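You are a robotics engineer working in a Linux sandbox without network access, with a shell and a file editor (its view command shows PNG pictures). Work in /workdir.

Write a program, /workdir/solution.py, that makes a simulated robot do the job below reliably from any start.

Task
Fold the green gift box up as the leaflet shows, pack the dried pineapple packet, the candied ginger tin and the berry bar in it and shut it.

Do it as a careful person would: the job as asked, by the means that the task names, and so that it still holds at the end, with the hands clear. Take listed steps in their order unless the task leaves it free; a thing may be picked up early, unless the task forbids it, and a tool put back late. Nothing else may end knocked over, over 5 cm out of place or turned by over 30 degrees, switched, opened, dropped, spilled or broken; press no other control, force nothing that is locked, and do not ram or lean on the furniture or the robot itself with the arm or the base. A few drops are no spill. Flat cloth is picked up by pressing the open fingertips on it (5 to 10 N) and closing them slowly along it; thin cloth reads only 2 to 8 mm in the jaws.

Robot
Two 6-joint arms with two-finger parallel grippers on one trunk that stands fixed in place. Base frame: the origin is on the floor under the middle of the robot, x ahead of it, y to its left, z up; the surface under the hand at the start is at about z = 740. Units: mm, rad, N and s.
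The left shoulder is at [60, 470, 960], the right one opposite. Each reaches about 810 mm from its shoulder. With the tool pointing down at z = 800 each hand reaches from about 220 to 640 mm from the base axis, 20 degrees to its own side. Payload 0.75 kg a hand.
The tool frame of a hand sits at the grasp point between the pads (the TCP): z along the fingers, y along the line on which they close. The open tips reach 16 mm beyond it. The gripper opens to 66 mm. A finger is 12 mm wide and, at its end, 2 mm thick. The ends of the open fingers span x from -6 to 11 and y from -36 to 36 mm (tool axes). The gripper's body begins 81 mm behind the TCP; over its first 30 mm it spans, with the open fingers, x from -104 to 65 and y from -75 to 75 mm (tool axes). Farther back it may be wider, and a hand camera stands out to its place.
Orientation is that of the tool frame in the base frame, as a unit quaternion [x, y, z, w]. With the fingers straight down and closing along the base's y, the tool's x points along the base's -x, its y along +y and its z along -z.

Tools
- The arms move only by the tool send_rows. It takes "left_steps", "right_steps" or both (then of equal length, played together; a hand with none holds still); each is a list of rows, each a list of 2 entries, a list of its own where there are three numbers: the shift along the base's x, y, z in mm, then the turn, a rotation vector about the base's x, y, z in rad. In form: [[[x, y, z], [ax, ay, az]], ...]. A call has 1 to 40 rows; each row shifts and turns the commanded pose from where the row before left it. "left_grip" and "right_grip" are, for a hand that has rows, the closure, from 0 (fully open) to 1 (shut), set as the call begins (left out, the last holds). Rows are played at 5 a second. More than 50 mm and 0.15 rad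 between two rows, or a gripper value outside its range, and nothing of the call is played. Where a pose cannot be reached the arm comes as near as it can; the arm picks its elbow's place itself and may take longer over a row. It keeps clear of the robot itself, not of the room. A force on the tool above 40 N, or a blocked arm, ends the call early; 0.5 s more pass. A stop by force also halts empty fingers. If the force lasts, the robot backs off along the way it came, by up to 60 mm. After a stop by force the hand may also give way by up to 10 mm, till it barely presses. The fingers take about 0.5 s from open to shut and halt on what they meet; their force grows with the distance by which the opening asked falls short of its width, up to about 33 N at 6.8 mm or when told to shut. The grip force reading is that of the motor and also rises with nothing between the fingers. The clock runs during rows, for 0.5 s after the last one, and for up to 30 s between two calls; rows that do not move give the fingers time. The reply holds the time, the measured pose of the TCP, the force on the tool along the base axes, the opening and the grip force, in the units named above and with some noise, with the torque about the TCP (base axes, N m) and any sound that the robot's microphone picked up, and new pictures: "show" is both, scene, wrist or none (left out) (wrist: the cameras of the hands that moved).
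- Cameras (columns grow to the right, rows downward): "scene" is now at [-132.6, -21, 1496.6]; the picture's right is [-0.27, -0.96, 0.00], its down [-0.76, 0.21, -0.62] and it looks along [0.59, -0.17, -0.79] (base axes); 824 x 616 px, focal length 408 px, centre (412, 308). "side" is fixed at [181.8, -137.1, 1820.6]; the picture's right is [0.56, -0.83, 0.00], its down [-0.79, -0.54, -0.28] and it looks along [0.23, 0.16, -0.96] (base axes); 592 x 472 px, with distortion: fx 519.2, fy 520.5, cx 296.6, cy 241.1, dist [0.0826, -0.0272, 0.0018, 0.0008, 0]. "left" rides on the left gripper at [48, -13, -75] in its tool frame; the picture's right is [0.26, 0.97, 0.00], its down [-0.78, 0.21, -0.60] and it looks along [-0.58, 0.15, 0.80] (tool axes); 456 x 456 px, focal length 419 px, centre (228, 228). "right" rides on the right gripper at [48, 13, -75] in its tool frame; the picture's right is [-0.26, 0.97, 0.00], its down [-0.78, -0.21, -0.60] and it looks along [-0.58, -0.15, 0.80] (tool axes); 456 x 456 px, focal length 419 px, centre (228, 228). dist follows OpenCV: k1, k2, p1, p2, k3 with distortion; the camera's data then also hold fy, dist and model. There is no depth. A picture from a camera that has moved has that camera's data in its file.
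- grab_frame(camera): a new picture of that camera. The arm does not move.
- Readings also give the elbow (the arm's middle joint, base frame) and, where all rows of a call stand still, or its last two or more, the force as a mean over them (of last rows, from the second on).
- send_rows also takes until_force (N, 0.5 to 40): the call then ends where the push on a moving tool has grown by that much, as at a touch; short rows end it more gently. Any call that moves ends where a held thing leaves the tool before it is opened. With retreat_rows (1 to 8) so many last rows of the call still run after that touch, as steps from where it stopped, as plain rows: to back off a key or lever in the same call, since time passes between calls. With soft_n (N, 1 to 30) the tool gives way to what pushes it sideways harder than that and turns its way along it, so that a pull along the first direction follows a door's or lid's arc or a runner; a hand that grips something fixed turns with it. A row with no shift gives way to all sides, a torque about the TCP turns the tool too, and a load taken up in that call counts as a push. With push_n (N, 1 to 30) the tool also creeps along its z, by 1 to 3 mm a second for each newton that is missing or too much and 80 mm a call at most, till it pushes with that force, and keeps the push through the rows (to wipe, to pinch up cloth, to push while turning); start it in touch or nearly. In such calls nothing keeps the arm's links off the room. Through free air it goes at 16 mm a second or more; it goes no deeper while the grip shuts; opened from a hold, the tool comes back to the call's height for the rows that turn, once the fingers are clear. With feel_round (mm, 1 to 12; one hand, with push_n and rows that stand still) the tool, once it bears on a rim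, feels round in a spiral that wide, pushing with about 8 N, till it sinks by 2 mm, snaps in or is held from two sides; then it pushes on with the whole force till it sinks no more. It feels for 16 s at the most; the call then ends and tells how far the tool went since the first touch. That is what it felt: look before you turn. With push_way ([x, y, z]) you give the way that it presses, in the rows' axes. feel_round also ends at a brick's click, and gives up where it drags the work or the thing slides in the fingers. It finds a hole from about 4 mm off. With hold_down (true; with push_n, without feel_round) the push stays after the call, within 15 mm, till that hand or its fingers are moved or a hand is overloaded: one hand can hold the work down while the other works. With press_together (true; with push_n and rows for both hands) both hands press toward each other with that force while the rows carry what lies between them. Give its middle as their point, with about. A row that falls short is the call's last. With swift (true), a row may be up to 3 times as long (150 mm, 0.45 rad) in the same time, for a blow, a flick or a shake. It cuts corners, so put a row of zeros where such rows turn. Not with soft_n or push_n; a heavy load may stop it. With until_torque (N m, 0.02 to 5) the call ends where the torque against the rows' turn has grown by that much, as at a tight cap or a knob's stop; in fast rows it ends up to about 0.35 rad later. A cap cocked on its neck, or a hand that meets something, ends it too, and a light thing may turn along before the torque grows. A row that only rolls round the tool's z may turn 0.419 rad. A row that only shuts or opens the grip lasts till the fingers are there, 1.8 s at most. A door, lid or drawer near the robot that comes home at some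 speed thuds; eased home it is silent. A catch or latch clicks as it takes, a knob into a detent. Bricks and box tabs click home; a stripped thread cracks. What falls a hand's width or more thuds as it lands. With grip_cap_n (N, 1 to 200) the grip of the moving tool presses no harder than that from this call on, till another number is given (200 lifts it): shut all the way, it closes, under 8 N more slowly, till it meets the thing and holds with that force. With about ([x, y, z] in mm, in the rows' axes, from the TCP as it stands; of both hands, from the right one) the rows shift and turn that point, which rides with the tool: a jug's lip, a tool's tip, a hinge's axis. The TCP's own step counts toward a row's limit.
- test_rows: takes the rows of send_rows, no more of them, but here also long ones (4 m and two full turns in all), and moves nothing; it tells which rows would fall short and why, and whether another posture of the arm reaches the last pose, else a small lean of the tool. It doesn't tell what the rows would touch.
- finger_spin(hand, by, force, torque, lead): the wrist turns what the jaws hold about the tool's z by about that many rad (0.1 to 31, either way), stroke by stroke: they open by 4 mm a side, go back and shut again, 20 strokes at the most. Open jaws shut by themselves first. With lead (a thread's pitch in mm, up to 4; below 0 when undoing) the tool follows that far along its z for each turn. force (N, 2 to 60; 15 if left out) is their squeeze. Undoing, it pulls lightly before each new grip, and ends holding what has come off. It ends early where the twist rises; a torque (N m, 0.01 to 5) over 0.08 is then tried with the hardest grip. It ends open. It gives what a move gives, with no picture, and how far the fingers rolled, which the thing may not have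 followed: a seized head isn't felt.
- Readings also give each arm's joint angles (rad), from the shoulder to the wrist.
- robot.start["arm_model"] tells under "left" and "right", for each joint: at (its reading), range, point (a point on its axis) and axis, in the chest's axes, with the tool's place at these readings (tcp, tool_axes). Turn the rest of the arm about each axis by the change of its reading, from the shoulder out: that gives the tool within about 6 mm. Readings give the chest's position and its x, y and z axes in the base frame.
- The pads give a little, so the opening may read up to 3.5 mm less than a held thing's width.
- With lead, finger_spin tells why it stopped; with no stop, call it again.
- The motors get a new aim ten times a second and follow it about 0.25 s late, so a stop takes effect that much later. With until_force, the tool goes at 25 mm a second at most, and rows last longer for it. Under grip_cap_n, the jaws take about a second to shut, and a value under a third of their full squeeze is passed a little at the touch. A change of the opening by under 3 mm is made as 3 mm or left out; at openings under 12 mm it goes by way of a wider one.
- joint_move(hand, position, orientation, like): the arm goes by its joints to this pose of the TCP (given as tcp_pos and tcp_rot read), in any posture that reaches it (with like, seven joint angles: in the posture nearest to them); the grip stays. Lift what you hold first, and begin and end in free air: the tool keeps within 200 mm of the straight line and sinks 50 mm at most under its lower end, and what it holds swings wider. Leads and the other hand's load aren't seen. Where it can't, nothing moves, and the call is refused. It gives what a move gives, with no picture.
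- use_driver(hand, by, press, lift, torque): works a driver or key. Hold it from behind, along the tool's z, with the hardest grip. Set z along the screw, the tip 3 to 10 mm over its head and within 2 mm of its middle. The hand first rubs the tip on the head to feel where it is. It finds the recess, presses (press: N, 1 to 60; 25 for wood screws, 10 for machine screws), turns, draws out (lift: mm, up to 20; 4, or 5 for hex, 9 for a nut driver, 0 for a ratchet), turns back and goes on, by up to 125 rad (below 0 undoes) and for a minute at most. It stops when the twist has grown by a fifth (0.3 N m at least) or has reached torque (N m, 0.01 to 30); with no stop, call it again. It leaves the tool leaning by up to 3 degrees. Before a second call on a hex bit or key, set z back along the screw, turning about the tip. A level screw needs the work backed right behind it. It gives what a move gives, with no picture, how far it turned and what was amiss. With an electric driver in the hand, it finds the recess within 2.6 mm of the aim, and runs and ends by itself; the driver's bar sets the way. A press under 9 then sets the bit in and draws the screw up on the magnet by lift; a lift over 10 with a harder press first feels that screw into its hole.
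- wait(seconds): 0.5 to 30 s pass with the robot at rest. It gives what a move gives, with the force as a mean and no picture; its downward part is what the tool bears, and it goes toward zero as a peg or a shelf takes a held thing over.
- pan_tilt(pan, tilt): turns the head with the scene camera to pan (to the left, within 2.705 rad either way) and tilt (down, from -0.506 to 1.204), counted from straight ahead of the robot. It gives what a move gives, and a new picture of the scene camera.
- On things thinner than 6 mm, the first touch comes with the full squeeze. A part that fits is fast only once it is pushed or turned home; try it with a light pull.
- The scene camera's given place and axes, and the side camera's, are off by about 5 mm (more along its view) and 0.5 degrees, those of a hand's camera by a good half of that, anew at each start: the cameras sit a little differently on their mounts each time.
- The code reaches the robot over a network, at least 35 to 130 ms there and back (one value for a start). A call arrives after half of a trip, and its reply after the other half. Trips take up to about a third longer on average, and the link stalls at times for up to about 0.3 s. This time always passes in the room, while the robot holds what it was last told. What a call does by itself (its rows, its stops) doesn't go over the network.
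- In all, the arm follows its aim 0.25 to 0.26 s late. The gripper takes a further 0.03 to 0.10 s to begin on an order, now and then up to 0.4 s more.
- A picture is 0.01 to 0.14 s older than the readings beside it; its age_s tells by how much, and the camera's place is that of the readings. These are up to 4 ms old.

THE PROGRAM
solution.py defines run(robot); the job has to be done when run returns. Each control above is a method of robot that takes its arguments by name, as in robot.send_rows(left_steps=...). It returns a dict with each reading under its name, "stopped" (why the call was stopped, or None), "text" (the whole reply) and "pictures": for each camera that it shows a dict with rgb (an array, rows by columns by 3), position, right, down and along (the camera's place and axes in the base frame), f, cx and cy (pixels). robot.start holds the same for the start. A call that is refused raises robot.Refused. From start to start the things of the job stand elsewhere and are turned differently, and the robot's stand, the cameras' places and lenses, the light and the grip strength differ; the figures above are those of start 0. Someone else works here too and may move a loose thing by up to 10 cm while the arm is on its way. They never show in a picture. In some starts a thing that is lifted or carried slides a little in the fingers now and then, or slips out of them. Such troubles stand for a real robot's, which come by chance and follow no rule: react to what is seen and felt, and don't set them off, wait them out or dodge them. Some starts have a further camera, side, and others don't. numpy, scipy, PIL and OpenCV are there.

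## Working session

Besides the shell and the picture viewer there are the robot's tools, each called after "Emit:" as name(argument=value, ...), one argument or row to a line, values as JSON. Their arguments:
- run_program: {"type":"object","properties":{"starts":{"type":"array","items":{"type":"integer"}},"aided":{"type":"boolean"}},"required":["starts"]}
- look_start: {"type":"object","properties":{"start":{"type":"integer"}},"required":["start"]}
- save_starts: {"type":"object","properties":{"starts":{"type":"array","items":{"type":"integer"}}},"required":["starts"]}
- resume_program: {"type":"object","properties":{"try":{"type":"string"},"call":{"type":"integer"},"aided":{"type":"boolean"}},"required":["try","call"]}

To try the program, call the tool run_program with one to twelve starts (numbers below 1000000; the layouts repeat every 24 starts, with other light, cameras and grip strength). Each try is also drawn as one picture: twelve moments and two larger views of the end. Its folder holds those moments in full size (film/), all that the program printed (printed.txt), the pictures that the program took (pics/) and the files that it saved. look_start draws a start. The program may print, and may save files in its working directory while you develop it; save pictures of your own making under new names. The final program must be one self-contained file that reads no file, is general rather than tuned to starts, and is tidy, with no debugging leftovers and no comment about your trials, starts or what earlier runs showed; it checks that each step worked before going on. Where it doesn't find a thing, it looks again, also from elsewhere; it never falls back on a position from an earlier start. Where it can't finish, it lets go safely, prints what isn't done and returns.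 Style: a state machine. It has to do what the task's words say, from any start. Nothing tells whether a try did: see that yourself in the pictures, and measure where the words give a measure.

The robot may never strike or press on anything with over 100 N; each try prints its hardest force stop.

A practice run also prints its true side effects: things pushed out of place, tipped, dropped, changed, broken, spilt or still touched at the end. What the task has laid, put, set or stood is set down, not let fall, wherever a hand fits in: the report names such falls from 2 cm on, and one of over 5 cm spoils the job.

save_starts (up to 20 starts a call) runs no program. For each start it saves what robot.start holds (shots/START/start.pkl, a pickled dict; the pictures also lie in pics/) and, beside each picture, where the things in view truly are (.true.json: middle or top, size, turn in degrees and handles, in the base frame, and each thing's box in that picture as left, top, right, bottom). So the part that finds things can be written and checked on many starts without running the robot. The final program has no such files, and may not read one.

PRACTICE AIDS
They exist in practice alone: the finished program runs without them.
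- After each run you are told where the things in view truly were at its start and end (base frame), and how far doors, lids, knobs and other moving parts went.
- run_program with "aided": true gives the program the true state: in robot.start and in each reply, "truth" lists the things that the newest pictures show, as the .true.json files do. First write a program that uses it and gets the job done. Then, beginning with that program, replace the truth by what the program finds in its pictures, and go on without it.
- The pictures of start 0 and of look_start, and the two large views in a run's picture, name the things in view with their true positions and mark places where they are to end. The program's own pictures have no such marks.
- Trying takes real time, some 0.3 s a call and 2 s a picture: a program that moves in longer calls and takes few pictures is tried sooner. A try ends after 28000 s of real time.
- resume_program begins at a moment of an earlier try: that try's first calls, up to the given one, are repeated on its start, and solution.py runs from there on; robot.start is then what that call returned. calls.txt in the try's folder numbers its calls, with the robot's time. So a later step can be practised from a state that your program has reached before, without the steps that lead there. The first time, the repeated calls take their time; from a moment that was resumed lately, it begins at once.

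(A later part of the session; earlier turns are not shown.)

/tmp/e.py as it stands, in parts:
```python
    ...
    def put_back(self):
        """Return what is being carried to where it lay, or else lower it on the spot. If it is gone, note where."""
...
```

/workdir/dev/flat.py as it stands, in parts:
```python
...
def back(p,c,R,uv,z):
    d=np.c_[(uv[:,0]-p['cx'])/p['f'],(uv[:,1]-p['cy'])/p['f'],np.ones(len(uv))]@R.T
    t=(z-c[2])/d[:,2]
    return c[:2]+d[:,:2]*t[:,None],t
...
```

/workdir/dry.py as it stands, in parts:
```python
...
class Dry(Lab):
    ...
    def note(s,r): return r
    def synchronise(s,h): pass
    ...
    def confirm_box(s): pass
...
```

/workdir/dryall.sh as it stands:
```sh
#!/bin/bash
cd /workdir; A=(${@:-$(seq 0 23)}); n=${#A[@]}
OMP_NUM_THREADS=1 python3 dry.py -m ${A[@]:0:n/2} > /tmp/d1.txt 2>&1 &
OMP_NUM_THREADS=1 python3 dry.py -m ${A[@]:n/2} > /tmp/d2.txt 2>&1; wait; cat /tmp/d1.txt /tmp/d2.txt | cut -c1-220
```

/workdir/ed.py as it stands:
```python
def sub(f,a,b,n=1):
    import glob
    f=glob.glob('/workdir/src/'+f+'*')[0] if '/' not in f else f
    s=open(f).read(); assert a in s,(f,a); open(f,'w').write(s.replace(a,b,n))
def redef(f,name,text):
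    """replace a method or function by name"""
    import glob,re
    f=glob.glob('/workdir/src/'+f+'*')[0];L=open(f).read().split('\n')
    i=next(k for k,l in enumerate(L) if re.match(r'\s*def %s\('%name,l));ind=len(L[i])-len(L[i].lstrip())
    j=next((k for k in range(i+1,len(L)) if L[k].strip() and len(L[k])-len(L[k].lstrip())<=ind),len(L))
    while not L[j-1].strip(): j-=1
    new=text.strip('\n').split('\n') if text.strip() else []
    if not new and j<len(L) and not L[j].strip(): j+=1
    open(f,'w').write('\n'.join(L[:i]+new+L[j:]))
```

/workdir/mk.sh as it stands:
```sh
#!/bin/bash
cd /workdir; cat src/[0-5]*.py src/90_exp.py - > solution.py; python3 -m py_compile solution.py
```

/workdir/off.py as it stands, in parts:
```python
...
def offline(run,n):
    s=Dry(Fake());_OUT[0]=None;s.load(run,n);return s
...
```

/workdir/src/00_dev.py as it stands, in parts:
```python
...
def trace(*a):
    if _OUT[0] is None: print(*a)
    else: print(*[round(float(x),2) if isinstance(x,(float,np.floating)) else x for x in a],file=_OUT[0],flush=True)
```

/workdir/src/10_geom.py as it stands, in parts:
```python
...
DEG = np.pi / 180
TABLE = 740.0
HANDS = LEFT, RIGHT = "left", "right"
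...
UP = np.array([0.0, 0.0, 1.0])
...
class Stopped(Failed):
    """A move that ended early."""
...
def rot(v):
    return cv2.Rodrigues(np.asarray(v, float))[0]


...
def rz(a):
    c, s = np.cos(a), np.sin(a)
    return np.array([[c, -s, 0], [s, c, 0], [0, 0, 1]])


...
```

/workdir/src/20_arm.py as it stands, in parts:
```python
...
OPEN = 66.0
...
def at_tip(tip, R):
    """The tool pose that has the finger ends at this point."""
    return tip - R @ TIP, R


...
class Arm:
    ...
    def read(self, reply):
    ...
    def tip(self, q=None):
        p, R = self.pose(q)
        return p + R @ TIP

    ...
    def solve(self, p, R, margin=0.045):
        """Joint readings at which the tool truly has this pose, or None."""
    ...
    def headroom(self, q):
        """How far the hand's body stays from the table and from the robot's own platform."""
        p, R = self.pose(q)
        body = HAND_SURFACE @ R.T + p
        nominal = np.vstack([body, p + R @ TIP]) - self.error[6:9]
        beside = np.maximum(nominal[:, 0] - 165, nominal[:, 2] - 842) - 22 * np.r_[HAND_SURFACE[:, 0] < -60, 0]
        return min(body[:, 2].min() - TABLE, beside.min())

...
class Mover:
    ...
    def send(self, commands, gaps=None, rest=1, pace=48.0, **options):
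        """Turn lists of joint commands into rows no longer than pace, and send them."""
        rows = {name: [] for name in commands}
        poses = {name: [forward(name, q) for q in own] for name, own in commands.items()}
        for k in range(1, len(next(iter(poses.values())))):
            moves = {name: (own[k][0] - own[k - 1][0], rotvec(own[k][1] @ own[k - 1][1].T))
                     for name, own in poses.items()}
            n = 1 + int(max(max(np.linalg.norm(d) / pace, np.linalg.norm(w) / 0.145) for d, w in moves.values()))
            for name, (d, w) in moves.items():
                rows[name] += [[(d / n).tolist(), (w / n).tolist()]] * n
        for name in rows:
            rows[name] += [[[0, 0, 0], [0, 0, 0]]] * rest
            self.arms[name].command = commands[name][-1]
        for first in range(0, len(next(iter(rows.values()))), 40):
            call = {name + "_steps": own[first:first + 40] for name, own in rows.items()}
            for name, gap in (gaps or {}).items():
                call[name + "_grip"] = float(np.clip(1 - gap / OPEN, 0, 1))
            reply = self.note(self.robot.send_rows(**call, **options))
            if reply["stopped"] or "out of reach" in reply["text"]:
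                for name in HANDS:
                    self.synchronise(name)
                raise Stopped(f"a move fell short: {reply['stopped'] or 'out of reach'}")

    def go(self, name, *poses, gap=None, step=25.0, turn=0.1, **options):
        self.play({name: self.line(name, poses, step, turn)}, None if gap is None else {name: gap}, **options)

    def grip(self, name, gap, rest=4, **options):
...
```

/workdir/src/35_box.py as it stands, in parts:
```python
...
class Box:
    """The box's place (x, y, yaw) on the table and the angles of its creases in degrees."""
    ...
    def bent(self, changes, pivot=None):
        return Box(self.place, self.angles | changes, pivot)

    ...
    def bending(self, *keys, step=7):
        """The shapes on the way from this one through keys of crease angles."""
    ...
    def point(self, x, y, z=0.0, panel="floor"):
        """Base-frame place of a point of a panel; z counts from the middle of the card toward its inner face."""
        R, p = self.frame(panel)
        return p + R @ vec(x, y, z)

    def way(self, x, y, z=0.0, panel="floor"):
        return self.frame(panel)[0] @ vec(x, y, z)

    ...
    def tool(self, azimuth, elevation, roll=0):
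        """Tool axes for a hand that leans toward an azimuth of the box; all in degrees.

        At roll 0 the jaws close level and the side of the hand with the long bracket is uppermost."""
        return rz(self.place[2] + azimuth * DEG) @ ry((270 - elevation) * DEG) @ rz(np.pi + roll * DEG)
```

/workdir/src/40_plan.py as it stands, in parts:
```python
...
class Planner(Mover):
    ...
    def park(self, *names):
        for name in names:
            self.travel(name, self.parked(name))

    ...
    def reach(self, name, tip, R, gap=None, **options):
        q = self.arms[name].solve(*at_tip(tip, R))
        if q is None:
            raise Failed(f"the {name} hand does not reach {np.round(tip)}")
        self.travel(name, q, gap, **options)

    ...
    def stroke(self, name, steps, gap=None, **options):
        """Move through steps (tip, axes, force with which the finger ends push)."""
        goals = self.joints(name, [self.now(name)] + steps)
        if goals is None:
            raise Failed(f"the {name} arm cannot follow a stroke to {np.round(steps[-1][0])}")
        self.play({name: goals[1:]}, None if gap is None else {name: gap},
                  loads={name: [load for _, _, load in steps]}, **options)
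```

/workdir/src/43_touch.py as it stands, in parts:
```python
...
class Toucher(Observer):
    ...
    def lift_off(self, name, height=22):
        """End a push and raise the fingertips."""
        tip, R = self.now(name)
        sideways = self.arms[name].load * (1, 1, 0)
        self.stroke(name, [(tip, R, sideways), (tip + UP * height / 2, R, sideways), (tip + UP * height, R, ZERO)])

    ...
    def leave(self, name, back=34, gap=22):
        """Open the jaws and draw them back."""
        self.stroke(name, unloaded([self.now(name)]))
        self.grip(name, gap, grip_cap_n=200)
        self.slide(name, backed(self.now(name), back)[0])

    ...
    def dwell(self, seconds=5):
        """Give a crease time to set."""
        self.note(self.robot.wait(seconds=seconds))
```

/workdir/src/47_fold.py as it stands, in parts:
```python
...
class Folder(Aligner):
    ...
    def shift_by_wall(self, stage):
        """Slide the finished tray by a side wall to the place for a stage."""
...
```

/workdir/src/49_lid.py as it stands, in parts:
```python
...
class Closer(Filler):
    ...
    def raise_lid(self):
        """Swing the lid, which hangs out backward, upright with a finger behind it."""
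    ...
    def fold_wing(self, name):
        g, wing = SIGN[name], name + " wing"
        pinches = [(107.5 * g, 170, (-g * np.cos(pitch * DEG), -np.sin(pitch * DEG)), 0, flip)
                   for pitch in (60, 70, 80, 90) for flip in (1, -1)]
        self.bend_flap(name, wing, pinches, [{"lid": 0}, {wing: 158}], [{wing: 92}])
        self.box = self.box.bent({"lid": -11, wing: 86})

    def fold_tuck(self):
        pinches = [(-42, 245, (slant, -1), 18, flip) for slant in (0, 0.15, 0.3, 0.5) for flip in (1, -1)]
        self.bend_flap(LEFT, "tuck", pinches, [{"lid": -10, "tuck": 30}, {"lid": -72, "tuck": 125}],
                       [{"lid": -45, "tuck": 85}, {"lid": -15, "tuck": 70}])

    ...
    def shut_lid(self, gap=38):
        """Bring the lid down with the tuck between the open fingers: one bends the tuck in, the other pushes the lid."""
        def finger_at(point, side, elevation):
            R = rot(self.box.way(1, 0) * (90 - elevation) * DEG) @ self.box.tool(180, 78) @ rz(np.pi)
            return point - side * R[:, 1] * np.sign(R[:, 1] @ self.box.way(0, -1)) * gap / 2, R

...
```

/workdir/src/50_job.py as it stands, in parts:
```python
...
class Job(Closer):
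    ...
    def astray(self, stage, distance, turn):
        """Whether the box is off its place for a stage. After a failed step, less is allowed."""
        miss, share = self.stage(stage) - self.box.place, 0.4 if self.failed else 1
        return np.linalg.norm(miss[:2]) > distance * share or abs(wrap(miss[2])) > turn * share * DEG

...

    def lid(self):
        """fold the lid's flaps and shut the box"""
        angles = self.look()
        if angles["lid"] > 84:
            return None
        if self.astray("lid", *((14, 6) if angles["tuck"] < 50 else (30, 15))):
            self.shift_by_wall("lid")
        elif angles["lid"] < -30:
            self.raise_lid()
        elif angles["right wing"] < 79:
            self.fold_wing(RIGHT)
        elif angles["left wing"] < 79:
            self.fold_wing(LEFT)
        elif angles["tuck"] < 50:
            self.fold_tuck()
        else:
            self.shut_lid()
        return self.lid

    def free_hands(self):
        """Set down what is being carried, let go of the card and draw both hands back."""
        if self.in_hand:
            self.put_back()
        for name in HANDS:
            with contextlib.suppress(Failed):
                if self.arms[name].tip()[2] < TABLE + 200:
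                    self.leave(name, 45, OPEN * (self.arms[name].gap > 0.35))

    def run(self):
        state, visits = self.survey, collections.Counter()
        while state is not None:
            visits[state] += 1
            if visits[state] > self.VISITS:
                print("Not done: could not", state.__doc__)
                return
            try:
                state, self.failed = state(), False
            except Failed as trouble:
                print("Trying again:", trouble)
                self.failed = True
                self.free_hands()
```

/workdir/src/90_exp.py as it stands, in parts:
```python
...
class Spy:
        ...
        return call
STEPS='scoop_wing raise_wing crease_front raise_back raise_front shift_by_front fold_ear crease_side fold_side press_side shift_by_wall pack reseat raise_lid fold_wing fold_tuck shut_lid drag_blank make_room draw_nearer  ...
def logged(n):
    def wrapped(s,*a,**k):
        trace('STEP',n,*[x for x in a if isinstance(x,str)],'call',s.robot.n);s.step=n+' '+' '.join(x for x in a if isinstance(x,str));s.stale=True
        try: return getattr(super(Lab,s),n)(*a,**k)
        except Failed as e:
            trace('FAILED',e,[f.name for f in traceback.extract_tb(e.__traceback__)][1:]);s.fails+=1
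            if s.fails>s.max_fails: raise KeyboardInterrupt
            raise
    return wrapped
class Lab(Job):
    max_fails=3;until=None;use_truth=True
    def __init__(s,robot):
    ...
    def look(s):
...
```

```bash
cd /workdir; python3 - <<'E'
exec(open('/workdir/ed.py').read())
sub('49','@ self.box.tool(180, 78) @ rz(np.pi)','@ self.box.tool(180, 78, 192)')
sub('50','else (30, 15))','else (25, 9))')
E
cat > /tmp/q.py <<'E'
exec(open('/workdir/off.py').read())
s=offline('084_start0',720);arm=s.arms[LEFT];arm.error[:]=0
for dx,dy,dyaw in ((0,0,0),(0,0,10),(0,0,-10)):
    b=Box((368+dx,38+dy,(-90+dyaw)*DEG));R=rot(b.way(1,0)*19*DEG)@b.tool(180,78,192)
    q=arm.solve(*at_tip(b.point(0,-24,65),R),margin=-.5);print(dx,dy,dyaw,q,round(arm.headroom(q)))
E
python3 /tmp/q.py 2>&1 | tail -40; rm -f /tmp/dry/log*; ./dryall.sh 0 1 2 3 4 5 6 7 8 9 10 11 12 13 14 15 16 17 18 19 20 21 22 23 078_start22 078_start5
```

```text
0 0 0 [-1.06  0.53  1.7   0.32  0.59 -2.62] 64
0 0 10 [-1.09  0.56  1.64  0.4   0.67 -2.87] 63
0 0 -10 [-1.02  0.51  1.74  0.2   0.53 -2.33] 70
0 calls 408 t 32 make make make drag make drag make drag make | NEAR 2
1 calls 413 t 35 make make make make drag make drag make draw | NEAR 0
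2 calls 381 t 23 make drag make drag make | NEAR 6
3 calls 381 t 23 make drag make draw | NEAR 0
4 calls 404 t 27 make drag make drag make drag make drag make draw | NEAR 5
5 calls 386 t 26 make drag make drag make draw | NEAR 5
6 calls 431 t 35 make make make make drag make drag make drag make drag make drag make | NEAR 2
7 calls 376 t 21 make drag make | NEAR 5
8 calls 399 t 27 make make drag make drag make drag make | NEAR 5
9 calls 385 t 20 make drag make drag make | NEAR 1
10 calls 403 t 31 make make make make drag make | NEAR 2
11 calls 394 t 27 make make make drag make | NEAR 0
12 calls 381 t 25 make drag make drag make | NEAR 5
13 calls 385 t 30 make make drag make | NEAR 5
14 calls 404 t 24 make make drag make drag make drag make drag make | NEAR 5
15 calls 399 t 31 make make make drag make draw | NEAR 0
16 calls 413 t 32 make make draw make make drag make drag make drag make | NEAR 0
17 calls 399 t 28 make make make drag make drag make | NEAR 0
18 calls 408 t 35 make make make drag make drag make drag make | NEAR 0
19 calls 376 t 24 make drag make | NEAR 6
20 calls 381 t 22 make drag make draw | NEAR 0
21 calls 390 t 26 make make drag make drag make | NEAR 6
22 calls 404 t 27 make make drag make drag make drag make draw | NEAR 0
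23 calls 390 t 29 make make drag make drag make | NEAR 0
122 calls 404 t 31 make make drag make drag make drag make draw | NEAR 2
105 calls 386 t 25 make drag make drag make draw | NEAR 2
```

```bash
cd /workdir; python3 - <<'E'
exec(open('/workdir/ed.py').read())
open('/workdir/src/49_lid.py','a').write('''
    def press_lid(self):
        """Push home a lid whose flaps are inside already."""
        R = self.box.tool(180, 78, 192)
        steps = [(shape.point(0, 180, -1, "lid"), R, 4 * shape.way(0, 0, 1, "lid"))
                 for shape in self.box.bending({"lid": 95}, step=4)]
        self.reach(LEFT, steps[0][0] + 25 * UP, R, 0)
        self.confirm_box()
        self.stroke(LEFT, steps, rest=4, until_force=20)
        self.box = self.box.bent({"lid": 91, "tuck": 88})
        self.lift_off(LEFT, 50)
''')
redef('50','lid','''
    def lid(self):
        """fold the lid's flaps and shut the box"""
        angles = self.look()
        if angles["lid"] > 87:
            return self.finish
        if self.astray("lid", *((14, 6) if angles["tuck"] < 50 else (25, 9))):
            self.shift_by_wall("lid")
        elif angles["lid"] > 55:
            self.press_lid()
        elif angles["lid"] < -30:
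            self.raise_lid()
        elif angles["right wing"] < 79:
            self.fold_wing(RIGHT)
        elif angles["left wing"] < 79:
            self.fold_wing(LEFT)
        elif angles["tuck"] < 50:
            self.fold_tuck()
        else:
            self.shut_lid()
        return self.lid

    def finish(self):
        """see that the box stays shut"""
        self.dwell()
        angles = self.look()
        if angles["lid"] < 86:
            return self.lid
        if min(angles["left wing"], angles["right wing"], angles["tuck"]) < 70:
            print("Not done: a flap of the lid seems to be outside")
        else:
            print("Done: the box is folded, packed and shut")
        return None
''')
s=open('/workdir/src/50_job.py').read()
s=s[:s.index('    def free_hands')]+'''    def free_hands(self):
        """Set down what is being carried, let go of the card and draw both hands back."""
        if self.in_hand:
            self.put_back()
        for name in HANDS:
            with contextlib.suppress(Failed):
                if self.arms[name].tip()[2] < TABLE + 200:
                    self.leave(name, 45, OPEN * (self.arms[name].gap > 0.35))

    def run(self):
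        state, visits = self.survey, collections.Counter()
        while state is not None and visits[state] < self.VISITS:
            visits[state] += 1
            try:
                state, self.failed = state(), False
            except Exception as trouble:
                print(f"Trouble while trying to {state.__doc__}: {trouble}")
                self.failed = True
                with contextlib.suppress(Exception):
                    self.free_hands()
        if state is not None:
            with contextlib.suppress(Exception):
                self.park(*HANDS)
            print("Not done: could not", state.__doc__)
'''
open('/workdir/src/50_job.py','w').write(s)
sub('20','''            reply = self.note(self.robot.send_rows(**call, **options))
            if reply["stopped"] or "out of reach" in reply["text"]:
                for name in HANDS:
                    self.synchronise(name)
                raise Stopped(f"a move fell short: {reply['stopped'] or 'out of reach'}")''','''            try:
                reply = self.note(self.robot.send_rows(**call, **options))
                reason = reply["stopped"] or "out of reach" * ("out of reach" in reply["text"])
            except self.robot.Refused as refusal:
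                reason = f"refused, {refusal}"
            if reason:
                for name in HANDS:
                    self.synchronise(name)
                raise Stopped(f"a move fell short: {reason}")''')
sub('90',"shut_lid drag_blank","shut_lid press_lid drag_blank")
sub('90','''            if s.fails>s.max_fails: raise KeyboardInterrupt
            raise
''','''            if s.fails>s.max_fails: raise KeyboardInterrupt
            raise
        except Exception as e:
            trace('BUG',repr(e),[(f.name,f.lineno) for f in traceback.extract_tb(e.__traceback__)]);raise KeyboardInterrupt
''')
sub('90',"def wrapped(s,*a,**k):\n        trace('STEP',n,","def wrapped(s,*a,**k):\n        if n!='make_room': trace('STEP',n,")
sub('90',"'call',s.robot.n);s.step=","'call',s.robot.n)\n        s.step=")
E
cat > sum.py <<'E'
# summary of runs: python3 sum.py prefix
import sys,glob,re,collections
for D in sorted(glob.glob('/workdir/runs/%s*'%sys.argv[1]),key=lambda d:int(d.split('start')[1])):
    try: L=open(D+'/out.txt').read().split('\n')
    except: print(D,'no out');continue
    st=[' '.join(l.split()[1:-2]) for l in L if l.startswith('STEP')];c=collections.Counter(st)
    rep={k:v for k,v in c.items() if (v>1 and k not in('drag_blank',) and not k.startswith('calib')) or k.startswith(('press_','reseat','draw_n','free'))}
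    k=int(D.split('start')[1]);P=open(D+'/printed.txt').read().strip().split('\n')
    print('==',D.split('/')[-1],'L%d'%(k%24),'drags',c['drag_blank'],'parks',sum(l.startswith('park') for l in L),rep,L[-2],'|',P[-1][:60])
    for l in P[:-1]: print('     ',l[17:170])
    for l in L:
        if l.startswith(('BUG','ABORT')): print('     ',l[:300])
E
./mk.sh <<'E'
def exp(s): s.max_fails=8;s.run()
E
```

```text
(no output)
```

Emit:
run_program(
  starts=[25,26,28,29,30,31,32,34,35,37,38,46],
  aided=true,
)

```text
start 25: the program ran to its end; ended at 1845 s after 731 calls; force stops 0; side effects: none; picture: runs/089_start25/film.png
truly, at the start (base frame, mm): green gift box middle [383.0, -311.0, 741.0], turned -135.0 degrees; dried pineapple packet middle [336.0, 113.0, 753.0], turned 71.0 degrees; green gift box inside top [386.0, -314.0, 742.0], turned -135.0 degrees; candied ginger tin middle [601.0, 30.0, 753.0], turned -96.0 degrees; berry bar middle [275.0, -17.0, 750.0], turned 93.0 degrees; green gift box right back ear middle [362.0, -438.0, 741.0], turned to 0.0 degrees (shut 90.0, open 0.0); green gift box right lid wing middle [424.0, -486.0, 741.0], turned to 0.0 degrees (shut 90.0, open 0.0); green gift box back wall middle [437.0, -365.0, 741.0], turned to -0.0 degrees (shut 90.0, open 0.0); green gift box lid middle [490.0, -417.0, 741.0], turned to -0.0 degrees (shut 90.0, open 0.0); green gift box right outer wall middle [305.0, -390.0, 741.0], turned to -0.0 degrees (shut 90.0, open 0.0); vent cap middle [420.0, -575.0, 750.0], turned -90.0 degrees; green gift box right wall top middle [286.0, -409.0, 741.0], turned to -0.0 degrees (shut 90.0, open 0.0); green gift box tuck flap middle [541.0, -468.0, 741.0], turned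 to 0.0 degrees (shut 90.0, open 0.0); green gift box right inner wall middle [267.0, -428.0, 741.0], turned to -0.0 degrees (shut 90.0, open 0.0); green gift box left lid wing middle [559.0, -350.0, 741.0], turned to 0.0 degrees (shut 90.0, open 0.0); green gift box left back ear middle [510.0, -288.0, 741.0], turned to 0.0 degrees (shut 90.0, open 0.0)
truly, at the end (base frame, mm): green gift box middle [372.0, 47.0, 741.0], turned -91.0 degrees; dried pineapple packet middle [372.0, 40.0, 755.0], turned 89.0 degrees; green gift box inside top [376.0, 47.0, 742.0], turned -91.0 degrees; candied ginger tin middle [373.0, -8.0, 755.0], turned -172.0 degrees; berry bar middle [372.0, 86.0, 752.0], turned 89.0 degrees; chard marker middle [365.0, 225.0, 775.0], turned -90.0 degrees; level float middle [275.0, 265.0, 781.0], turned -90.0 degrees; kale marker middle [415.0, 225.0, 775.0], turned -90.0 degrees; filler cap middle [280.0, 190.0, 749.0], turned -90.0 degrees; green gift box left wall top middle [374.0, 131.0, 791.0], turned to 91.6 degrees (shut 90.0, open 0.0); green gift box left front ear middle [345.0, 131.0, 765.0], turned to 89.4 degrees (shut 90.0, open 0.0); green gift box left outer wall middle [374.0, 133.0, 766.0], turned to 89.5 degrees (shut 90.0, open 0.0); green gift box left lid wing middle [373.0, 125.0, 771.0], turned to 88.8 degrees (shut 90.0, open 0.0); basil marker middle [465.0, 225.0, 775.0], turned -90.0 degrees; lamp post middle [531.0, 252.0, 835.0], turned -90.0 degrees; green gift box left inner wall middle [374.0, 128.0, 767.0], turned to 87.6 degrees (shut 90.0, open 0.0)
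truly, parts that move: green gift box right back ear turns from 90 (shut) to 0 (open) degrees: 0 at the start, -5.6 to 152.4 on the way, 89.5 at the end; green gift box right lid wing turns from 90 (shut) to 0 (open) degrees: 0 at the start, 0 to 148.1 on the way, 88.6 at the end; green gift box back wall turns from 90 (shut) to 0 (open) degrees: -0 at the start, -3.3 to 140 on the way, 91.4 at the end; green gift box lid turns from 90 (shut) to 0 (open) degrees: -0 at the start, -82.2 to 90.9 on the way, 90.9 at the end; green gift box right outer wall turns from 90 (shut) to 0 (open) degrees: -0 at the start, -0.5 to 90.5 on the way, 89.5 at the end; green gift box right wall top turns from 90 (shut) to 0 (open) degrees: -0 at the start, -0.5 to 103.6 on the way, 96.3 at the end; green gift box tuck flap turns from 90 (shut) to 0 (open) degrees: 0 at the start, -19.8 to 124.7 on the way, 88.6 at the end; green gift box right inner wall turns from 90 (shut) to 0 (open) degrees: -0 at the start, -0 to 106.3 on the way, 82.9 at the end
Done: the box is folded, packed and shut

start 26: the program ran to its end; ended at 1549 s after 637 calls; force stops 0; side effects: none; picture: runs/089_start26/film.png
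truly, at the start (base frame, mm): green gift box middle [346.0, -117.0, 741.0], turned -50.0 degrees; dried pineapple packet middle [583.0, 198.0, 753.0], turned 57.0 degrees; green gift box inside top [349.0, -115.0, 742.0], turned -50.0 degrees; candied ginger tin middle [258.0, 305.0, 753.0], turned -146.0 degrees; berry bar middle [475.0, 267.0, 750.0], turned -52.0 degrees; green gift box back wall middle [404.0, -68.0, 741.0], turned to -0.0 degrees (shut 90.0, open 0.0); green gift box left back ear middle [335.0, 11.0, 741.0], turned to 0.0 degrees (shut 90.0, open 0.0); green gift box left outer wall middle [274.0, -32.0, 741.0], turned to -0.0 degrees (shut 90.0, open 0.0); green gift box left wall top middle [257.0, -11.0, 741.0], turned to -0.0 degrees (shut 90.0, open 0.0); green gift box lid middle [461.0, -20.0, 741.0], turned to -0.0 degrees (shut 90.0, open 0.0); green gift box front wall middle [288.0, -166.0, 741.0], turned to 0.0 degrees (shut 90.0, open 0.0); green gift box left lid wing middle [401.0, 54.0, 741.0], turned to 0.0 degrees (shut 90.0, open 0.0); green gift box left inner wall middle [239.0, 9.0, 741.0], turned to -0.0 degrees (shut 90.0, open 0.0); green gift box left front ear middle [221.0, -84.0, 741.0], turned to -0.0 degrees (shut 90.0, open 0.0); green gift box right back ear middle [470.0, -150.0, 741.0], turned to 0.0 degrees (shut 90.0, open 0.0); green gift box right outer wall middle [417.0, -202.0, 741.0], turned to -0.0 degrees (shut 90.0, open 0.0)
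truly, at the end (base frame, mm): green gift box middle [369.0, 46.0, 741.0], turned -89.0 degrees; dried pineapple packet middle [369.0, 41.0, 755.0], turned 89.0 degrees; green gift box inside top [373.0, 47.0, 742.0], turned -89.0 degrees; candied ginger tin middle [370.0, -3.0, 755.0], turned 126.0 degrees; berry bar middle [366.0, 85.0, 752.0], turned 91.0 degrees; green gift box left wall top middle [367.0, 130.0, 791.0], turned to 92.5 degrees (shut 90.0, open 0.0); green gift box left front ear middle [338.0, 129.0, 765.0], turned to 89.4 degrees (shut 90.0, open 0.0); filler cap middle [280.0, 390.0, 749.0], turned -90.0 degrees; green gift box left lid wing middle [366.0, 124.0, 771.0], turned to 88.8 degrees (shut 90.0, open 0.0); green gift box left outer wall middle [367.0, 132.0, 766.0], turned to 89.5 degrees (shut 90.0, open 0.0); green gift box left inner wall middle [367.0, 127.0, 766.0], turned to 86.7 degrees (shut 90.0, open 0.0); vent cap middle [420.0, -375.0, 750.0], turned -90.0 degrees; chard marker middle [365.0, 425.0, 775.0], turned -90.0 degrees; green gift box left back ear middle [395.0, 131.0, 764.0], turned to 89.5 degrees (shut 90.0, open 0.0); kale marker middle [415.0, 425.0, 775.0], turned -90.0 degrees; lamp post middle [531.0, 398.0, 835.0], turned -90.0 degrees
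truly, parts that move: green gift box back wall turns from 90 (shut) to 0 (open) degrees: -0 at the start, -3.2 to 137.7 on the way, 91.4 at the end; green gift box left back ear turns from 90 (shut) to 0 (open) degrees: 0 at the start, -1.7 to 151.1 on the way, 89.5 at the end; green gift box left outer wall turns from 90 (shut) to 0 (open) degrees: -0 at the start, -0.7 to 90.5 on the way, 89.5 at the end; green gift box left wall top turns from 90 (shut) to 0 (open) degrees: -0 at the start, -0.7 to 103.5 on the way, 92.5 at the end; green gift box lid turns from 90 (shut) to 0 (open) degrees: -0 at the start, -81.9 to 90.9 on the way, 90.9 at the end; green gift box front wall turns from 90 (shut) to 0 (open) degrees: 0 at the start, 0 to 150.2 on the way, 89 at the end; green gift box left lid wing turns from 90 (shut) to 0 (open) degrees: 0 at the start, -0.3 to 147.8 on the way, 88.8 at the end; green gift box left inner wall turns from 90 (shut) to 0 (open) degrees: -0 at the start, -0 to 99 on the way, 86.7 at the end
Done: the box is folded, packed and shut

start 28: the program ran to its end; ended at 1534 s after 620 calls; force stops 1, the hardest at 42 N; side effects: none; picture: runs/089_start28/film.png
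truly, at the start (base frame, mm): green gift box middle [433.0, -92.0, 741.0], turned 109.0 degrees; dried pineapple packet middle [260.0, 214.0, 753.0], turned -127.0 degrees; green gift box inside top [429.0, -93.0, 742.0], turned 109.0 degrees; candied ginger tin middle [285.0, 102.0, 753.0], turned -44.0 degrees; berry bar middle [529.0, 95.0, 750.0], turned 135.0 degrees; green gift box back wall middle [360.0, -116.0, 741.0], turned to -0.0 degrees (shut 90.0, open 0.0); green gift box lid middle [290.0, -140.0, 741.0], turned to -0.0 degrees (shut 90.0, open 0.0); green gift box right back ear middle [328.0, -16.0, 741.0], turned to 0.0 degrees (shut 90.0, open 0.0); green gift box right lid wing middle [257.0, -50.0, 741.0], turned to 0.0 degrees (shut 90.0, open 0.0); green gift box right outer wall middle [397.0, 13.0, 741.0], turned to -0.0 degrees (shut 90.0, open 0.0); green gift box left back ear middle [396.0, -215.0, 741.0], turned to 0.0 degrees (shut 90.0, open 0.0); green gift box left lid wing middle [319.0, -231.0, 741.0], turned to 0.0 degrees (shut 90.0, open 0.0); green gift box tuck flap middle [222.0, -163.0, 741.0], turned to -0.0 degrees (shut 90.0, open 0.0); lamp post middle [531.0, 298.0, 835.0], turned -90.0 degrees; green gift box right wall top middle [388.0, 39.0, 741.0], turned to -0.0 degrees (shut 90.0, open 0.0); chard marker middle [365.0, 325.0, 775.0], turned -90.0 degrees
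truly, at the end (base frame, mm): green gift box middle [404.0, 44.0, 741.0], turned -149.0 degrees; dried pineapple packet middle [405.0, 41.0, 755.0], turned -151.0 degrees; green gift box inside top [406.0, 40.0, 742.0], turned -149.0 degrees; candied ginger tin middle [362.0, 17.0, 764.0], turned 119.0 degrees; berry bar middle [529.0, 95.0, 750.0], turned 135.0 degrees; green gift box right wall top middle [333.0, 0.0, 791.0], turned to 89.9 degrees (shut 90.0, open 0.0); green gift box lid middle [456.0, -42.0, 796.0], turned to -83.8 degrees (shut 90.0, open 0.0); green gift box left wall top middle [476.0, 88.0, 791.0], turned to 90.2 degrees (shut 90.0, open 0.0); green gift box right lid wing middle [381.0, -88.0, 811.0], turned to 53.1 degrees (shut 90.0, open 0.0); green gift box back wall middle [431.0, 0.0, 766.0], turned to 90.1 degrees (shut 90.0, open 0.0); green gift box front wall middle [377.0, 87.0, 766.0], turned to 90.0 degrees (shut 90.0, open 0.0); green gift box right inner wall middle [335.0, 2.0, 767.0], turned to 89.3 degrees (shut 90.0, open 0.0); green gift box right outer wall middle [331.0, -1.0, 766.0], turned to 89.4 degrees (shut 90.0, open 0.0); green gift box right back ear middle [348.0, -24.0, 764.0], turned to 89.4 degrees (shut 90.0, open 0.0); green gift box right front ear middle [318.0, 25.0, 764.0], turned to 89.4 degrees (shut 90.0, open 0.0); green gift box left inner wall middle [473.0, 86.0, 767.0], turned to 88.9 degrees (shut 90.0, open 0.0)
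truly, parts that move: green gift box back wall turns from 90 (shut) to 0 (open) degrees: -0 at the start, -3.3 to 143.4 on the way, 90.1 at the end; green gift box lid turns from 90 (shut) to 0 (open) degrees: -0 at the start, -83.9 to 11.5 on the way, -83.8 at the end; green gift box right back ear turns from 90 (shut) to 0 (open) degrees: 0 at the start, -11.8 to 151.8 on the way, 89.4 at the end; green gift box right lid wing turns from 90 (shut) to 0 (open) degrees: 0 at the start, 0 to 128.6 on the way, 53.1 at the end; green gift box right outer wall turns from 90 (shut) to 0 (open) degrees: -0 at the start, -2.1 to 90.4 on the way, 89.4 at the end; green gift box left back ear turns from 90 (shut) to 0 (open) degrees: 0 at the start, -11.8 to 152.3 on the way, 89.4 at the end; green gift box left lid wing turns from 90 (shut) to 0 (open) degrees: 0 at the start, -0.2 to 0.6 on the way, -0.2 at the end; green gift box tuck flap turns from 90 (shut) to 0 (open) degrees: -0 at the start, -0 to 0.6 on the way, 0.4 at the end
Trouble while trying to pack the goods: a move fell short: stopped in row 3 (left hand): the force on the tool passed its limit at 42 N (the readings are from after the stop); the commanded pose is now the measured one
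Trouble while trying to pack the goods: a move fell short: out of reach
Trouble while trying to pack the goods: the left hand finds no free way to [317. 263. 998.]
Trouble while trying to pack the goods: the left hand finds no free way to [317. 263. 998.]
Trouble while trying to pack the goods: the left hand finds no free way to [317. 263. 998.]
Trouble while trying to pack the goods: the left hand finds no free way to [317. 263. 998.]
Trouble while trying to pack the goods: the left hand finds no free way to [317. 263. 998.]
Trouble while trying to pack the goods: the left hand finds no free way to [317. 263. 998.]
Trouble while trying to pack the goods: the left hand finds no free way to [317. 263. 998.]
Trouble while trying to pack the goods: the left hand finds no free way to [317. 263. 998.]
Trouble while trying to pack the goods: the left hand finds no free way to [317. 263. 998.]
Trouble while trying to pack the goods: the left hand finds no free way to [317. 263. 998.]
Trouble while trying to pack the goods: the left hand finds no free way to [317. 263. 998.]
Trouble while trying to pack the goods: the left hand finds no free way to [317. 263. 998.]
Not done: could not pack the goods

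start 29: the program ran to its end; ended at 1967 s after 840 calls; force stops 0; side effects: none; picture: runs/089_start29/film.png
truly, at the start (base frame, mm): green gift box middle [361.0, -3.0, 741.0], turned -119.0 degrees; dried pineapple packet middle [524.0, 235.0, 753.0], turned -118.0 degrees; green gift box inside top [364.0, -5.0, 742.0], turned -119.0 degrees; candied ginger tin middle [405.0, 254.0, 753.0], turned -177.0 degrees; berry bar middle [605.0, 304.0, 750.0], turned 3.0 degrees; green gift box front wall middle [294.0, 33.0, 741.0], turned to 0.0 degrees (shut 90.0, open 0.0); green gift box back wall middle [427.0, -40.0, 741.0], turned to -0.0 degrees (shut 90.0, open 0.0); green gift box right outer wall middle [307.0, -100.0, 741.0], turned to -0.0 degrees (shut 90.0, open 0.0); green gift box right front ear middle [245.0, -59.0, 741.0], turned to -0.0 degrees (shut 90.0, open 0.0); green gift box right back ear middle [375.0, -131.0, 741.0], turned to 0.0 degrees (shut 90.0, open 0.0); green gift box right wall top middle [294.0, -124.0, 741.0], turned to -0.0 degrees (shut 90.0, open 0.0); chard marker middle [365.0, 375.0, 775.0], turned -90.0 degrees; lamp post middle [531.0, 348.0, 835.0], turned -90.0 degrees; green gift box left outer wall middle [414.0, 94.0, 741.0], turned to -0.0 degrees (shut 90.0, open 0.0); green gift box right inner wall middle [281.0, -148.0, 741.0], turned to -0.0 degrees (shut 90.0, open 0.0); kale marker middle [415.0, 375.0, 775.0], turned -90.0 degrees
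truly, at the end (base frame, mm): green gift box middle [373.0, 25.0, 741.0], turned -90.0 degrees; dried pineapple packet middle [360.0, 17.0, 755.0], turned -90.0 degrees; green gift box inside top [377.0, 25.0, 742.0], turned -90.0 degrees; candied ginger tin middle [372.0, -23.0, 755.0], turned -85.0 degrees; berry bar middle [374.0, 63.0, 752.0], turned 89.0 degrees; chard marker middle [365.0, 375.0, 775.0], turned -90.0 degrees; green gift box left wall top middle [373.0, 109.0, 791.0], turned to 91.2 degrees (shut 90.0, open 0.0); filler cap middle [280.0, 340.0, 749.0], turned -90.0 degrees; green gift box left lid wing middle [370.0, 103.0, 784.0], turned to 88.3 degrees (shut 90.0, open 0.0); kale marker middle [415.0, 375.0, 775.0], turned -90.0 degrees; green gift box left front ear middle [343.0, 108.0, 765.0], turned to 89.4 degrees (shut 90.0, open 0.0); green gift box left outer wall middle [373.0, 111.0, 766.0], turned to 89.4 degrees (shut 90.0, open 0.0); lamp post middle [531.0, 348.0, 835.0], turned -90.0 degrees; green gift box left inner wall middle [373.0, 106.0, 767.0], turned to 88.0 degrees (shut 90.0, open 0.0); green gift box left back ear middle [402.0, 108.0, 765.0], turned to 89.4 degrees (shut 90.0, open 0.0); level float middle [275.0, 415.0, 781.0], turned -90.0 degrees
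truly, parts that move: green gift box front wall turns from 90 (shut) to 0 (open) degrees: 0 at the start, 0 to 151.6 on the way, 89.3 at the end; green gift box back wall turns from 90 (shut) to 0 (open) degrees: -0 at the start, -3.4 to 145 on the way, 88.9 at the end; green gift box right outer wall turns from 90 (shut) to 0 (open) degrees: -0 at the start, -0 to 90.6 on the way, 89.5 at the end; green gift box right front ear turns from 90 (shut) to 0 (open) degrees: -0 at the start, -24.8 to 151.3 on the way, 89.4 at the end; green gift box right back ear turns from 90 (shut) to 0 (open) degrees: 0 at the start, -15.4 to 152.2 on the way, 89.4 at the end; green gift box right wall top turns from 90 (shut) to 0 (open) degrees: -0 at the start, -0.7 to 103.3 on the way, 96.2 at the end; green gift box left outer wall turns from 90 (shut) to 0 (open) degrees: -0 at the start, -1.3 to 90.5 on the way, 89.4 at the end; green gift box right inner wall turns from 90 (shut) to 0 (open) degrees: -0 at the start, -0 to 95.2 on the way, 82.9 at the end
Trouble while trying to fold the lid's flaps and shut the box: a move fell short: stopped in row 5 (left hand): the force on the tool changed by as much as was asked; the commanded pose now lies on the row's line, as far along as the tool got
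Trouble while trying to fold the lid's flaps and shut the box: a move fell short: stopped in row 5 (left hand): the force on the tool changed by as much as was asked; the commanded pose now lies on the row's line, as far along as the tool got
Trouble while trying to fold the lid's flaps and shut the box: a move fell short: stopped in row 5 (left hand): the force on the tool changed by as much as was asked; the commanded pose now lies on the row's line, as far along as the tool got
Trouble while trying to fold the lid's flaps and shut the box: a move fell short: stopped in row 5 (left hand): the force on the tool changed by as much as was asked; the commanded pose now lies on the row's line, as far along as the tool got
Trouble while trying to fold the lid's flaps and shut the box: a move fell short: stopped in row 5 (left hand): the force on the tool changed by as much as was asked; the commanded pose now lies on the row's line, as far along as the tool got
Trouble while trying to fold the lid's flaps and shut the box: a move fell short: stopped in row 5 (left hand): the force on the tool changed by as much as was asked; the commanded pose now lies on the row's line, as far along as the tool got
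Trouble while trying to fold the lid's flaps and shut the box: the box is out of reach
Trouble while trying to fold the lid's flaps and shut the box: the box is out of reach

start 30: the program ran to its end; ended at 1793 s after 710 calls; force stops 0; side effects: none; picture: runs/089_start30/film.png
truly, at the start (base frame, mm): green gift box middle [455.0, -132.0, 741.0], turned 133.0 degrees; dried pineapple packet middle [357.0, 119.0, 753.0], turned -177.0 degrees; green gift box inside top [452.0, -135.0, 742.0], turned 133.0 degrees; candied ginger tin middle [534.0, 16.0, 753.0], turned -109.0 degrees; berry bar middle [268.0, 44.0, 750.0], turned -133.0 degrees; green gift box back wall middle [399.0, -185.0, 741.0], turned to -0.0 degrees (shut 90.0, open 0.0); green gift box lid middle [345.0, -236.0, 741.0], turned to -0.0 degrees (shut 90.0, open 0.0); green gift box right lid wing middle [278.0, -168.0, 741.0], turned to 0.0 degrees (shut 90.0, open 0.0); green gift box right back ear middle [328.0, -107.0, 741.0], turned to 0.0 degrees (shut 90.0, open 0.0); green gift box left lid wing middle [409.0, -307.0, 741.0], turned to 0.0 degrees (shut 90.0, open 0.0); green gift box tuck flap middle [293.0, -285.0, 741.0], turned to -0.0 degrees (shut 90.0, open 0.0); green gift box left back ear middle [473.0, -260.0, 741.0], turned to 0.0 degrees (shut 90.0, open 0.0); green gift box right outer wall middle [378.0, -52.0, 741.0], turned to -0.0 degrees (shut 90.0, open 0.0); green gift box left outer wall middle [531.0, -213.0, 741.0], turned to -0.0 degrees (shut 90.0, open 0.0); green gift box right wall top middle [360.0, -32.0, 741.0], turned to -0.0 degrees (shut 90.0, open 0.0); green gift box front wall middle [510.0, -81.0, 741.0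], turned to 0.0 degrees (shut 90.0, open 0.0)
truly, at the end (base frame, mm): green gift box middle [368.0, 40.0, 741.0], turned -91.0 degrees; dried pineapple packet middle [370.0, 34.0, 755.0], turned 89.0 degrees; green gift box inside top [372.0, 40.0, 742.0], turned -91.0 degrees; candied ginger tin middle [369.0, -12.0, 755.0], turned -36.0 degrees; berry bar middle [367.0, 80.0, 752.0], turned 91.0 degrees; green gift box left lid wing middle [412.0, 119.0, 845.0], turned to 85.2 degrees (shut 90.0, open 0.0); chard marker middle [365.0, 275.0, 775.0], turned -90.0 degrees; kale marker middle [415.0, 275.0, 775.0], turned -90.0 degrees; level float middle [275.0, 315.0, 781.0], turned -90.0 degrees; filler cap middle [280.0, 240.0, 749.0], turned -90.0 degrees; green gift box left wall top middle [368.0, 124.0, 791.0], turned to 90.4 degrees (shut 90.0, open 0.0); lamp post middle [531.0, 248.0, 835.0], turned -90.0 degrees; basil marker middle [465.0, 275.0, 775.0], turned -90.0 degrees; green gift box tuck flap middle [448.0, 39.0, 909.0], turned to -11.6 degrees (shut 90.0, open 0.0); lamp post middle [531.0, 302.0, 835.0], turned -90.0 degrees; green gift box left front ear middle [339.0, 124.0, 764.0], turned to 89.4 degrees (shut 90.0, open 0.0)
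truly, parts that move: green gift box back wall turns from 90 (shut) to 0 (open) degrees: -0 at the start, -3 to 146 on the way, 90.4 at the end; green gift box lid turns from 90 (shut) to 0 (open) degrees: -0 at the start, -84.4 to 14.8 on the way, -12.5 at the end; green gift box right lid wing turns from 90 (shut) to 0 (open) degrees: 0 at the start, 0 to 148.5 on the way, 86 at the end; green gift box right back ear turns from 90 (shut) to 0 (open) degrees: 0 at the start, -19.5 to 152.1 on the way, 89.4 at the end; green gift box left lid wing turns from 90 (shut) to 0 (open) degrees: 0 at the start, -1.8 to 146.9 on the way, 85.2 at the end; green gift box tuck flap turns from 90 (shut) to 0 (open) degrees: -0 at the start, -22 to 0.5 on the way, -11.6 at the end; green gift box left back ear turns from 90 (shut) to 0 (open) degrees: 0 at the start, -19.5 to 151.6 on the way, 89.4 at the end; green gift box right outer wall turns from 90 (shut) to 0 (open) degrees: -0 at the start, -1.8 to 90.4 on the way, 89.5 at the end
Trouble while trying to None: a move fell short: stopped in row 8 (left hand): the held thing left the tool; the commanded pose is now the measured one
Trouble while trying to fold the lid's flaps and shut the box: the left hand finds no way to take the tuck
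Trouble while trying to fold the lid's flaps and shut the box: the left hand finds no way to take the tuck
Trouble while trying to fold the lid's flaps and shut the box: the left hand finds no way to take the tuck
Trouble while trying to fold the lid's flaps and shut the box: the left hand finds no way to take the tuck
Trouble while trying to fold the lid's flaps and shut the box: the left hand finds no way to take the tuck
Trouble while trying to fold the lid's flaps and shut the box: the left hand finds no way to take the tuck
Trouble while trying to fold the lid's flaps and shut the box: the left hand finds no way to take the tuck

start 31: the program ran to its end; ended at 1517 s after 629 calls; force stops 0; side effects: none; picture: runs/089_start31/film.png
truly, at the start (base frame, mm): green gift box middle [427.0, -108.0, 741.0], turned -114.0 degrees; dried pineapple packet middle [396.0, 219.0, 753.0], turned -162.0 degrees; green gift box inside top [430.0, -109.0, 742.0], turned -114.0 degrees; candied ginger tin middle [598.0, 116.0, 753.0], turned -96.0 degrees; berry bar middle [522.0, 173.0, 750.0], turned -147.0 degrees; lamp post middle [531.0, 298.0, 835.0], turned -90.0 degrees; chard marker middle [365.0, 325.0, 775.0], turned -90.0 degrees; kale marker middle [415.0, 325.0, 775.0], turned -90.0 degrees; green gift box front wall middle [358.0, -77.0, 741.0], turned to 0.0 degrees (shut 90.0, open 0.0); green gift box right front ear middle [316.0, -174.0, 741.0], turned to -0.0 degrees (shut 90.0, open 0.0); filler cap middle [280.0, 290.0, 749.0], turned -90.0 degrees; basil marker middle [465.0, 325.0, 775.0], turned -90.0 degrees; lamp post middle [531.0, 352.0, 835.0], turned -90.0 degrees; green gift box right outer wall middle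 [382.0, -209.0, 741.0], turned to -0.0 degrees (shut 90.0, open 0.0); green gift box right wall top middle [371.0, -234.0, 741.0], turned to -0.0 degrees (shut 90.0, open 0.0); green gift box left front ear middle [401.0, 19.0, 741.0], turned to -0.0 degrees (shut 90.0, open 0.0)
truly, at the end (base frame, mm): green gift box middle [370.0, 39.0, 741.0], turned -91.0 degrees; dried pineapple packet middle [372.0, 32.0, 755.0], turned 88.0 degrees; green gift box inside top [374.0, 39.0, 742.0], turned -91.0 degrees; candied ginger tin middle [370.0, -15.0, 755.0], turned -129.0 degrees; berry bar middle [373.0, 77.0, 752.0], turned -92.0 degrees; chard marker middle [365.0, 325.0, 775.0], turned -90.0 degrees; green gift box left lid wing middle [412.0, 117.0, 845.0], turned to 84.9 degrees (shut 90.0, open 0.0); kale marker middle [415.0, 325.0, 775.0], turned -90.0 degrees; filler cap middle [280.0, 290.0, 749.0], turned -90.0 degrees; level float middle [275.0, 365.0, 781.0], turned -90.0 degrees; green gift box left wall top middle [371.0, 122.0, 791.0], turned to 89.9 degrees (shut 90.0, open 0.0); lamp post middle [531.0, 298.0, 835.0], turned -90.0 degrees; basil marker middle [465.0, 325.0, 775.0], turned -90.0 degrees; lamp post middle [531.0, 352.0, 835.0], turned -90.0 degrees; green gift box tuck flap middle [444.0, 38.0, 910.0], turned to -11.5 degrees (shut 90.0, open 0.0); green gift box left front ear middle [342.0, 123.0, 764.0], turned to 89.4 degrees (shut 90.0, open 0.0)
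truly, parts that move: green gift box front wall turns from 90 (shut) to 0 (open) degrees: 0 at the start, 0 to 152.1 on the way, 90.4 at the end; green gift box right front ear turns from 90 (shut) to 0 (open) degrees: -0 at the start, -26.4 to 151 on the way, 89.4 at the end; green gift box right outer wall turns from 90 (shut) to 0 (open) degrees: -0 at the start, -2.3 to 90.3 on the way, 89.5 at the end; green gift box right wall top turns from 90 (shut) to 0 (open) degrees: -0 at the start, -0.6 to 102.7 on the way, 94 at the end; green gift box left front ear turns from 90 (shut) to 0 (open) degrees: -0 at the start, -26.4 to 151.4 on the way, 89.4 at the end; green gift box right inner wall turns from 90 (shut) to 0 (open) degrees: -0 at the start, -0 to 107.8 on the way, 85.1 at the end; green gift box left inner wall turns from 90 (shut) to 0 (open) degrees: -0 at the start, -0 to 108.3 on the way, 89.2 at the end; green gift box left wall top turns from 90 (shut) to 0 (open) degrees: -0 at the start, -0.8 to 103.6 on the way, 89.9 at the end
Trouble while trying to fold the lid's flaps and shut the box: the left hand finds no way to take the tuck
Trouble while trying to fold the lid's flaps and shut the box: the left hand finds no way to take the tuck
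Trouble while trying to fold the lid's flaps and shut the box: the left hand finds no way to take the tuck
Trouble while trying to fold the lid's flaps and shut the box: the left hand finds no way to take the tuck
Trouble while trying to fold the lid's flaps and shut the box: the left hand finds no way to take the tuck
Trouble while trying to fold the lid's flaps and shut the box: the left hand finds no way to take the tuck
Trouble while trying to fold the lid's flaps and shut the box: the left hand finds no way to take the tuck
Trouble while trying to fold the lid's flaps and shut the box: the left hand finds no way to take the tuck

start 32: the program did not end by itself; ended at 1291 s after 514 calls; force stops 0; side effects: none; picture: runs/089_start32/film.png
truly, at the start (base frame, mm): green gift box middle [437.0, -212.0, 741.0], turned -166.0 degrees; dried pineapple packet middle [553.0, 91.0, 753.0], turned -95.0 degrees; green gift box inside top [438.0, -216.0, 742.0], turned -166.0 degrees; candied ginger tin middle [474.0, 218.0, 753.0], turned 128.0 degrees; berry bar middle [280.0, 49.0, 750.0], turned -97.0 degrees; green gift box right front ear middle [317.0, -167.0, 741.0], turned to -0.0 degrees (shut 90.0, open 0.0); green gift box front wall middle [418.0, -139.0, 741.0], turned to -0.0 degrees (shut 90.0, open 0.0); green gift box right outer wall middle [330.0, -240.0, 741.0], turned to -0.0 degrees (shut 90.0, open 0.0); green gift box right wall top middle [303.0, -247.0, 741.0], turned to 0.0 degrees (shut 90.0, open 0.0); green gift box right inner wall middle [278.0, -254.0, 741.0], turned to 0.0 degrees (shut 90.0, open 0.0); green gift box right back ear middle [354.0, -311.0, 741.0], turned to 0.0 degrees (shut 90.0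, open 0.0); green gift box back wall middle [456.0, -286.0, 741.0], turned to 0.0 degrees (shut 90.0, open 0.0); green gift box left front ear middle [521.0, -114.0, 741.0], turned to -0.0 degrees (shut 90.0, open 0.0); filler cap middle [280.0, 290.0, 749.0], turned -90.0 degrees; green gift box left outer wall middle [545.0, -185.0, 741.0], turned to 0.0 degrees (shut 90.0, open 0.0); chard marker middle [365.0, 325.0, 775.0], turned -90.0 degrees
truly, at the end (base frame, mm): green gift box middle [390.0, 5.0, 741.0], turned -151.0 degrees; dried pineapple packet middle [597.0, 88.0, 753.0], turned -98.0 degrees; green gift box inside top [392.0, 1.0, 742.0], turned -151.0 degrees; candied ginger tin middle [474.0, 218.0, 753.0], turned 128.0 degrees; berry bar middle [312.0, 226.0, 750.0], turned 120.0 degrees; chard marker middle [365.0, 325.0, 775.0], turned -90.0 degrees; filler cap middle [280.0, 290.0, 749.0], turned -90.0 degrees; kale marker middle [415.0, 325.0, 775.0], turned -90.0 degrees; green gift box right lid wing middle [361.0, -124.0, 815.0], turned to 56.0 degrees (shut 90.0, open 0.0); level float middle [275.0, 365.0, 781.0], turned -90.0 degrees; lamp post middle [531.0, 298.0, 835.0], turned -90.0 degrees; basil marker middle [465.0, 325.0, 775.0], turned -90.0 degrees; lamp post middle [531.0, 352.0, 835.0], turned -90.0 degrees; green gift box tuck flap middle [473.0, -144.0, 813.0], turned to 0.4 degrees (shut 90.0, open 0.0); parts holder middle [450.0, 325.0, 758.0], turned -90.0 degrees; green gift box front wall middle [366.0, 49.0, 766.0], turned to 90.9 degrees (shut 90.0, open 0.0)
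truly, parts that move: green gift box right front ear turns from 90 (shut) to 0 (open) degrees: -0 at the start, -18.8 to 150 on the way, 89.4 at the end; green gift box front wall turns from 90 (shut) to 0 (open) degrees: -0 at the start, -0 to 149.4 on the way, 90.9 at the end; green gift box right outer wall turns from 90 (shut) to 0 (open) degrees: -0 at the start, -1.8 to 90 on the way, 89.5 at the end; green gift box right wall top turns from 90 (shut) to 0 (open) degrees: 0 at the start, -0.5 to 100.3 on the way, 92 at the end; green gift box right inner wall turns from 90 (shut) to 0 (open) degrees: 0 at the start, 0 to 96.1 on the way, 87.2 at the end; green gift box right back ear turns from 90 (shut) to 0 (open) degrees: 0 at the start, -14.7 to 153.4 on the way, 89.4 at the end; green gift box back wall turns from 90 (shut) to 0 (open) degrees: 0 at the start, -3.1 to 144.8 on the way, 90.3 at the end; green gift box left front ear turns from 90 (shut) to 0 (open) degrees: -0 at the start, -18.8 to 151 on the way, 89.4 at the end
Trouble while trying to pack the goods: a move fell short: stopped in row 5 (left hand): the held thing left the tool; the commanded pose is now the measured one
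Trouble while trying to pack the goods: the pineapple packet is not where it was

start 34: the program ran to its end; ended at 1630 s after 647 calls; force stops 0; side effects: none; picture: runs/089_start34/film.png
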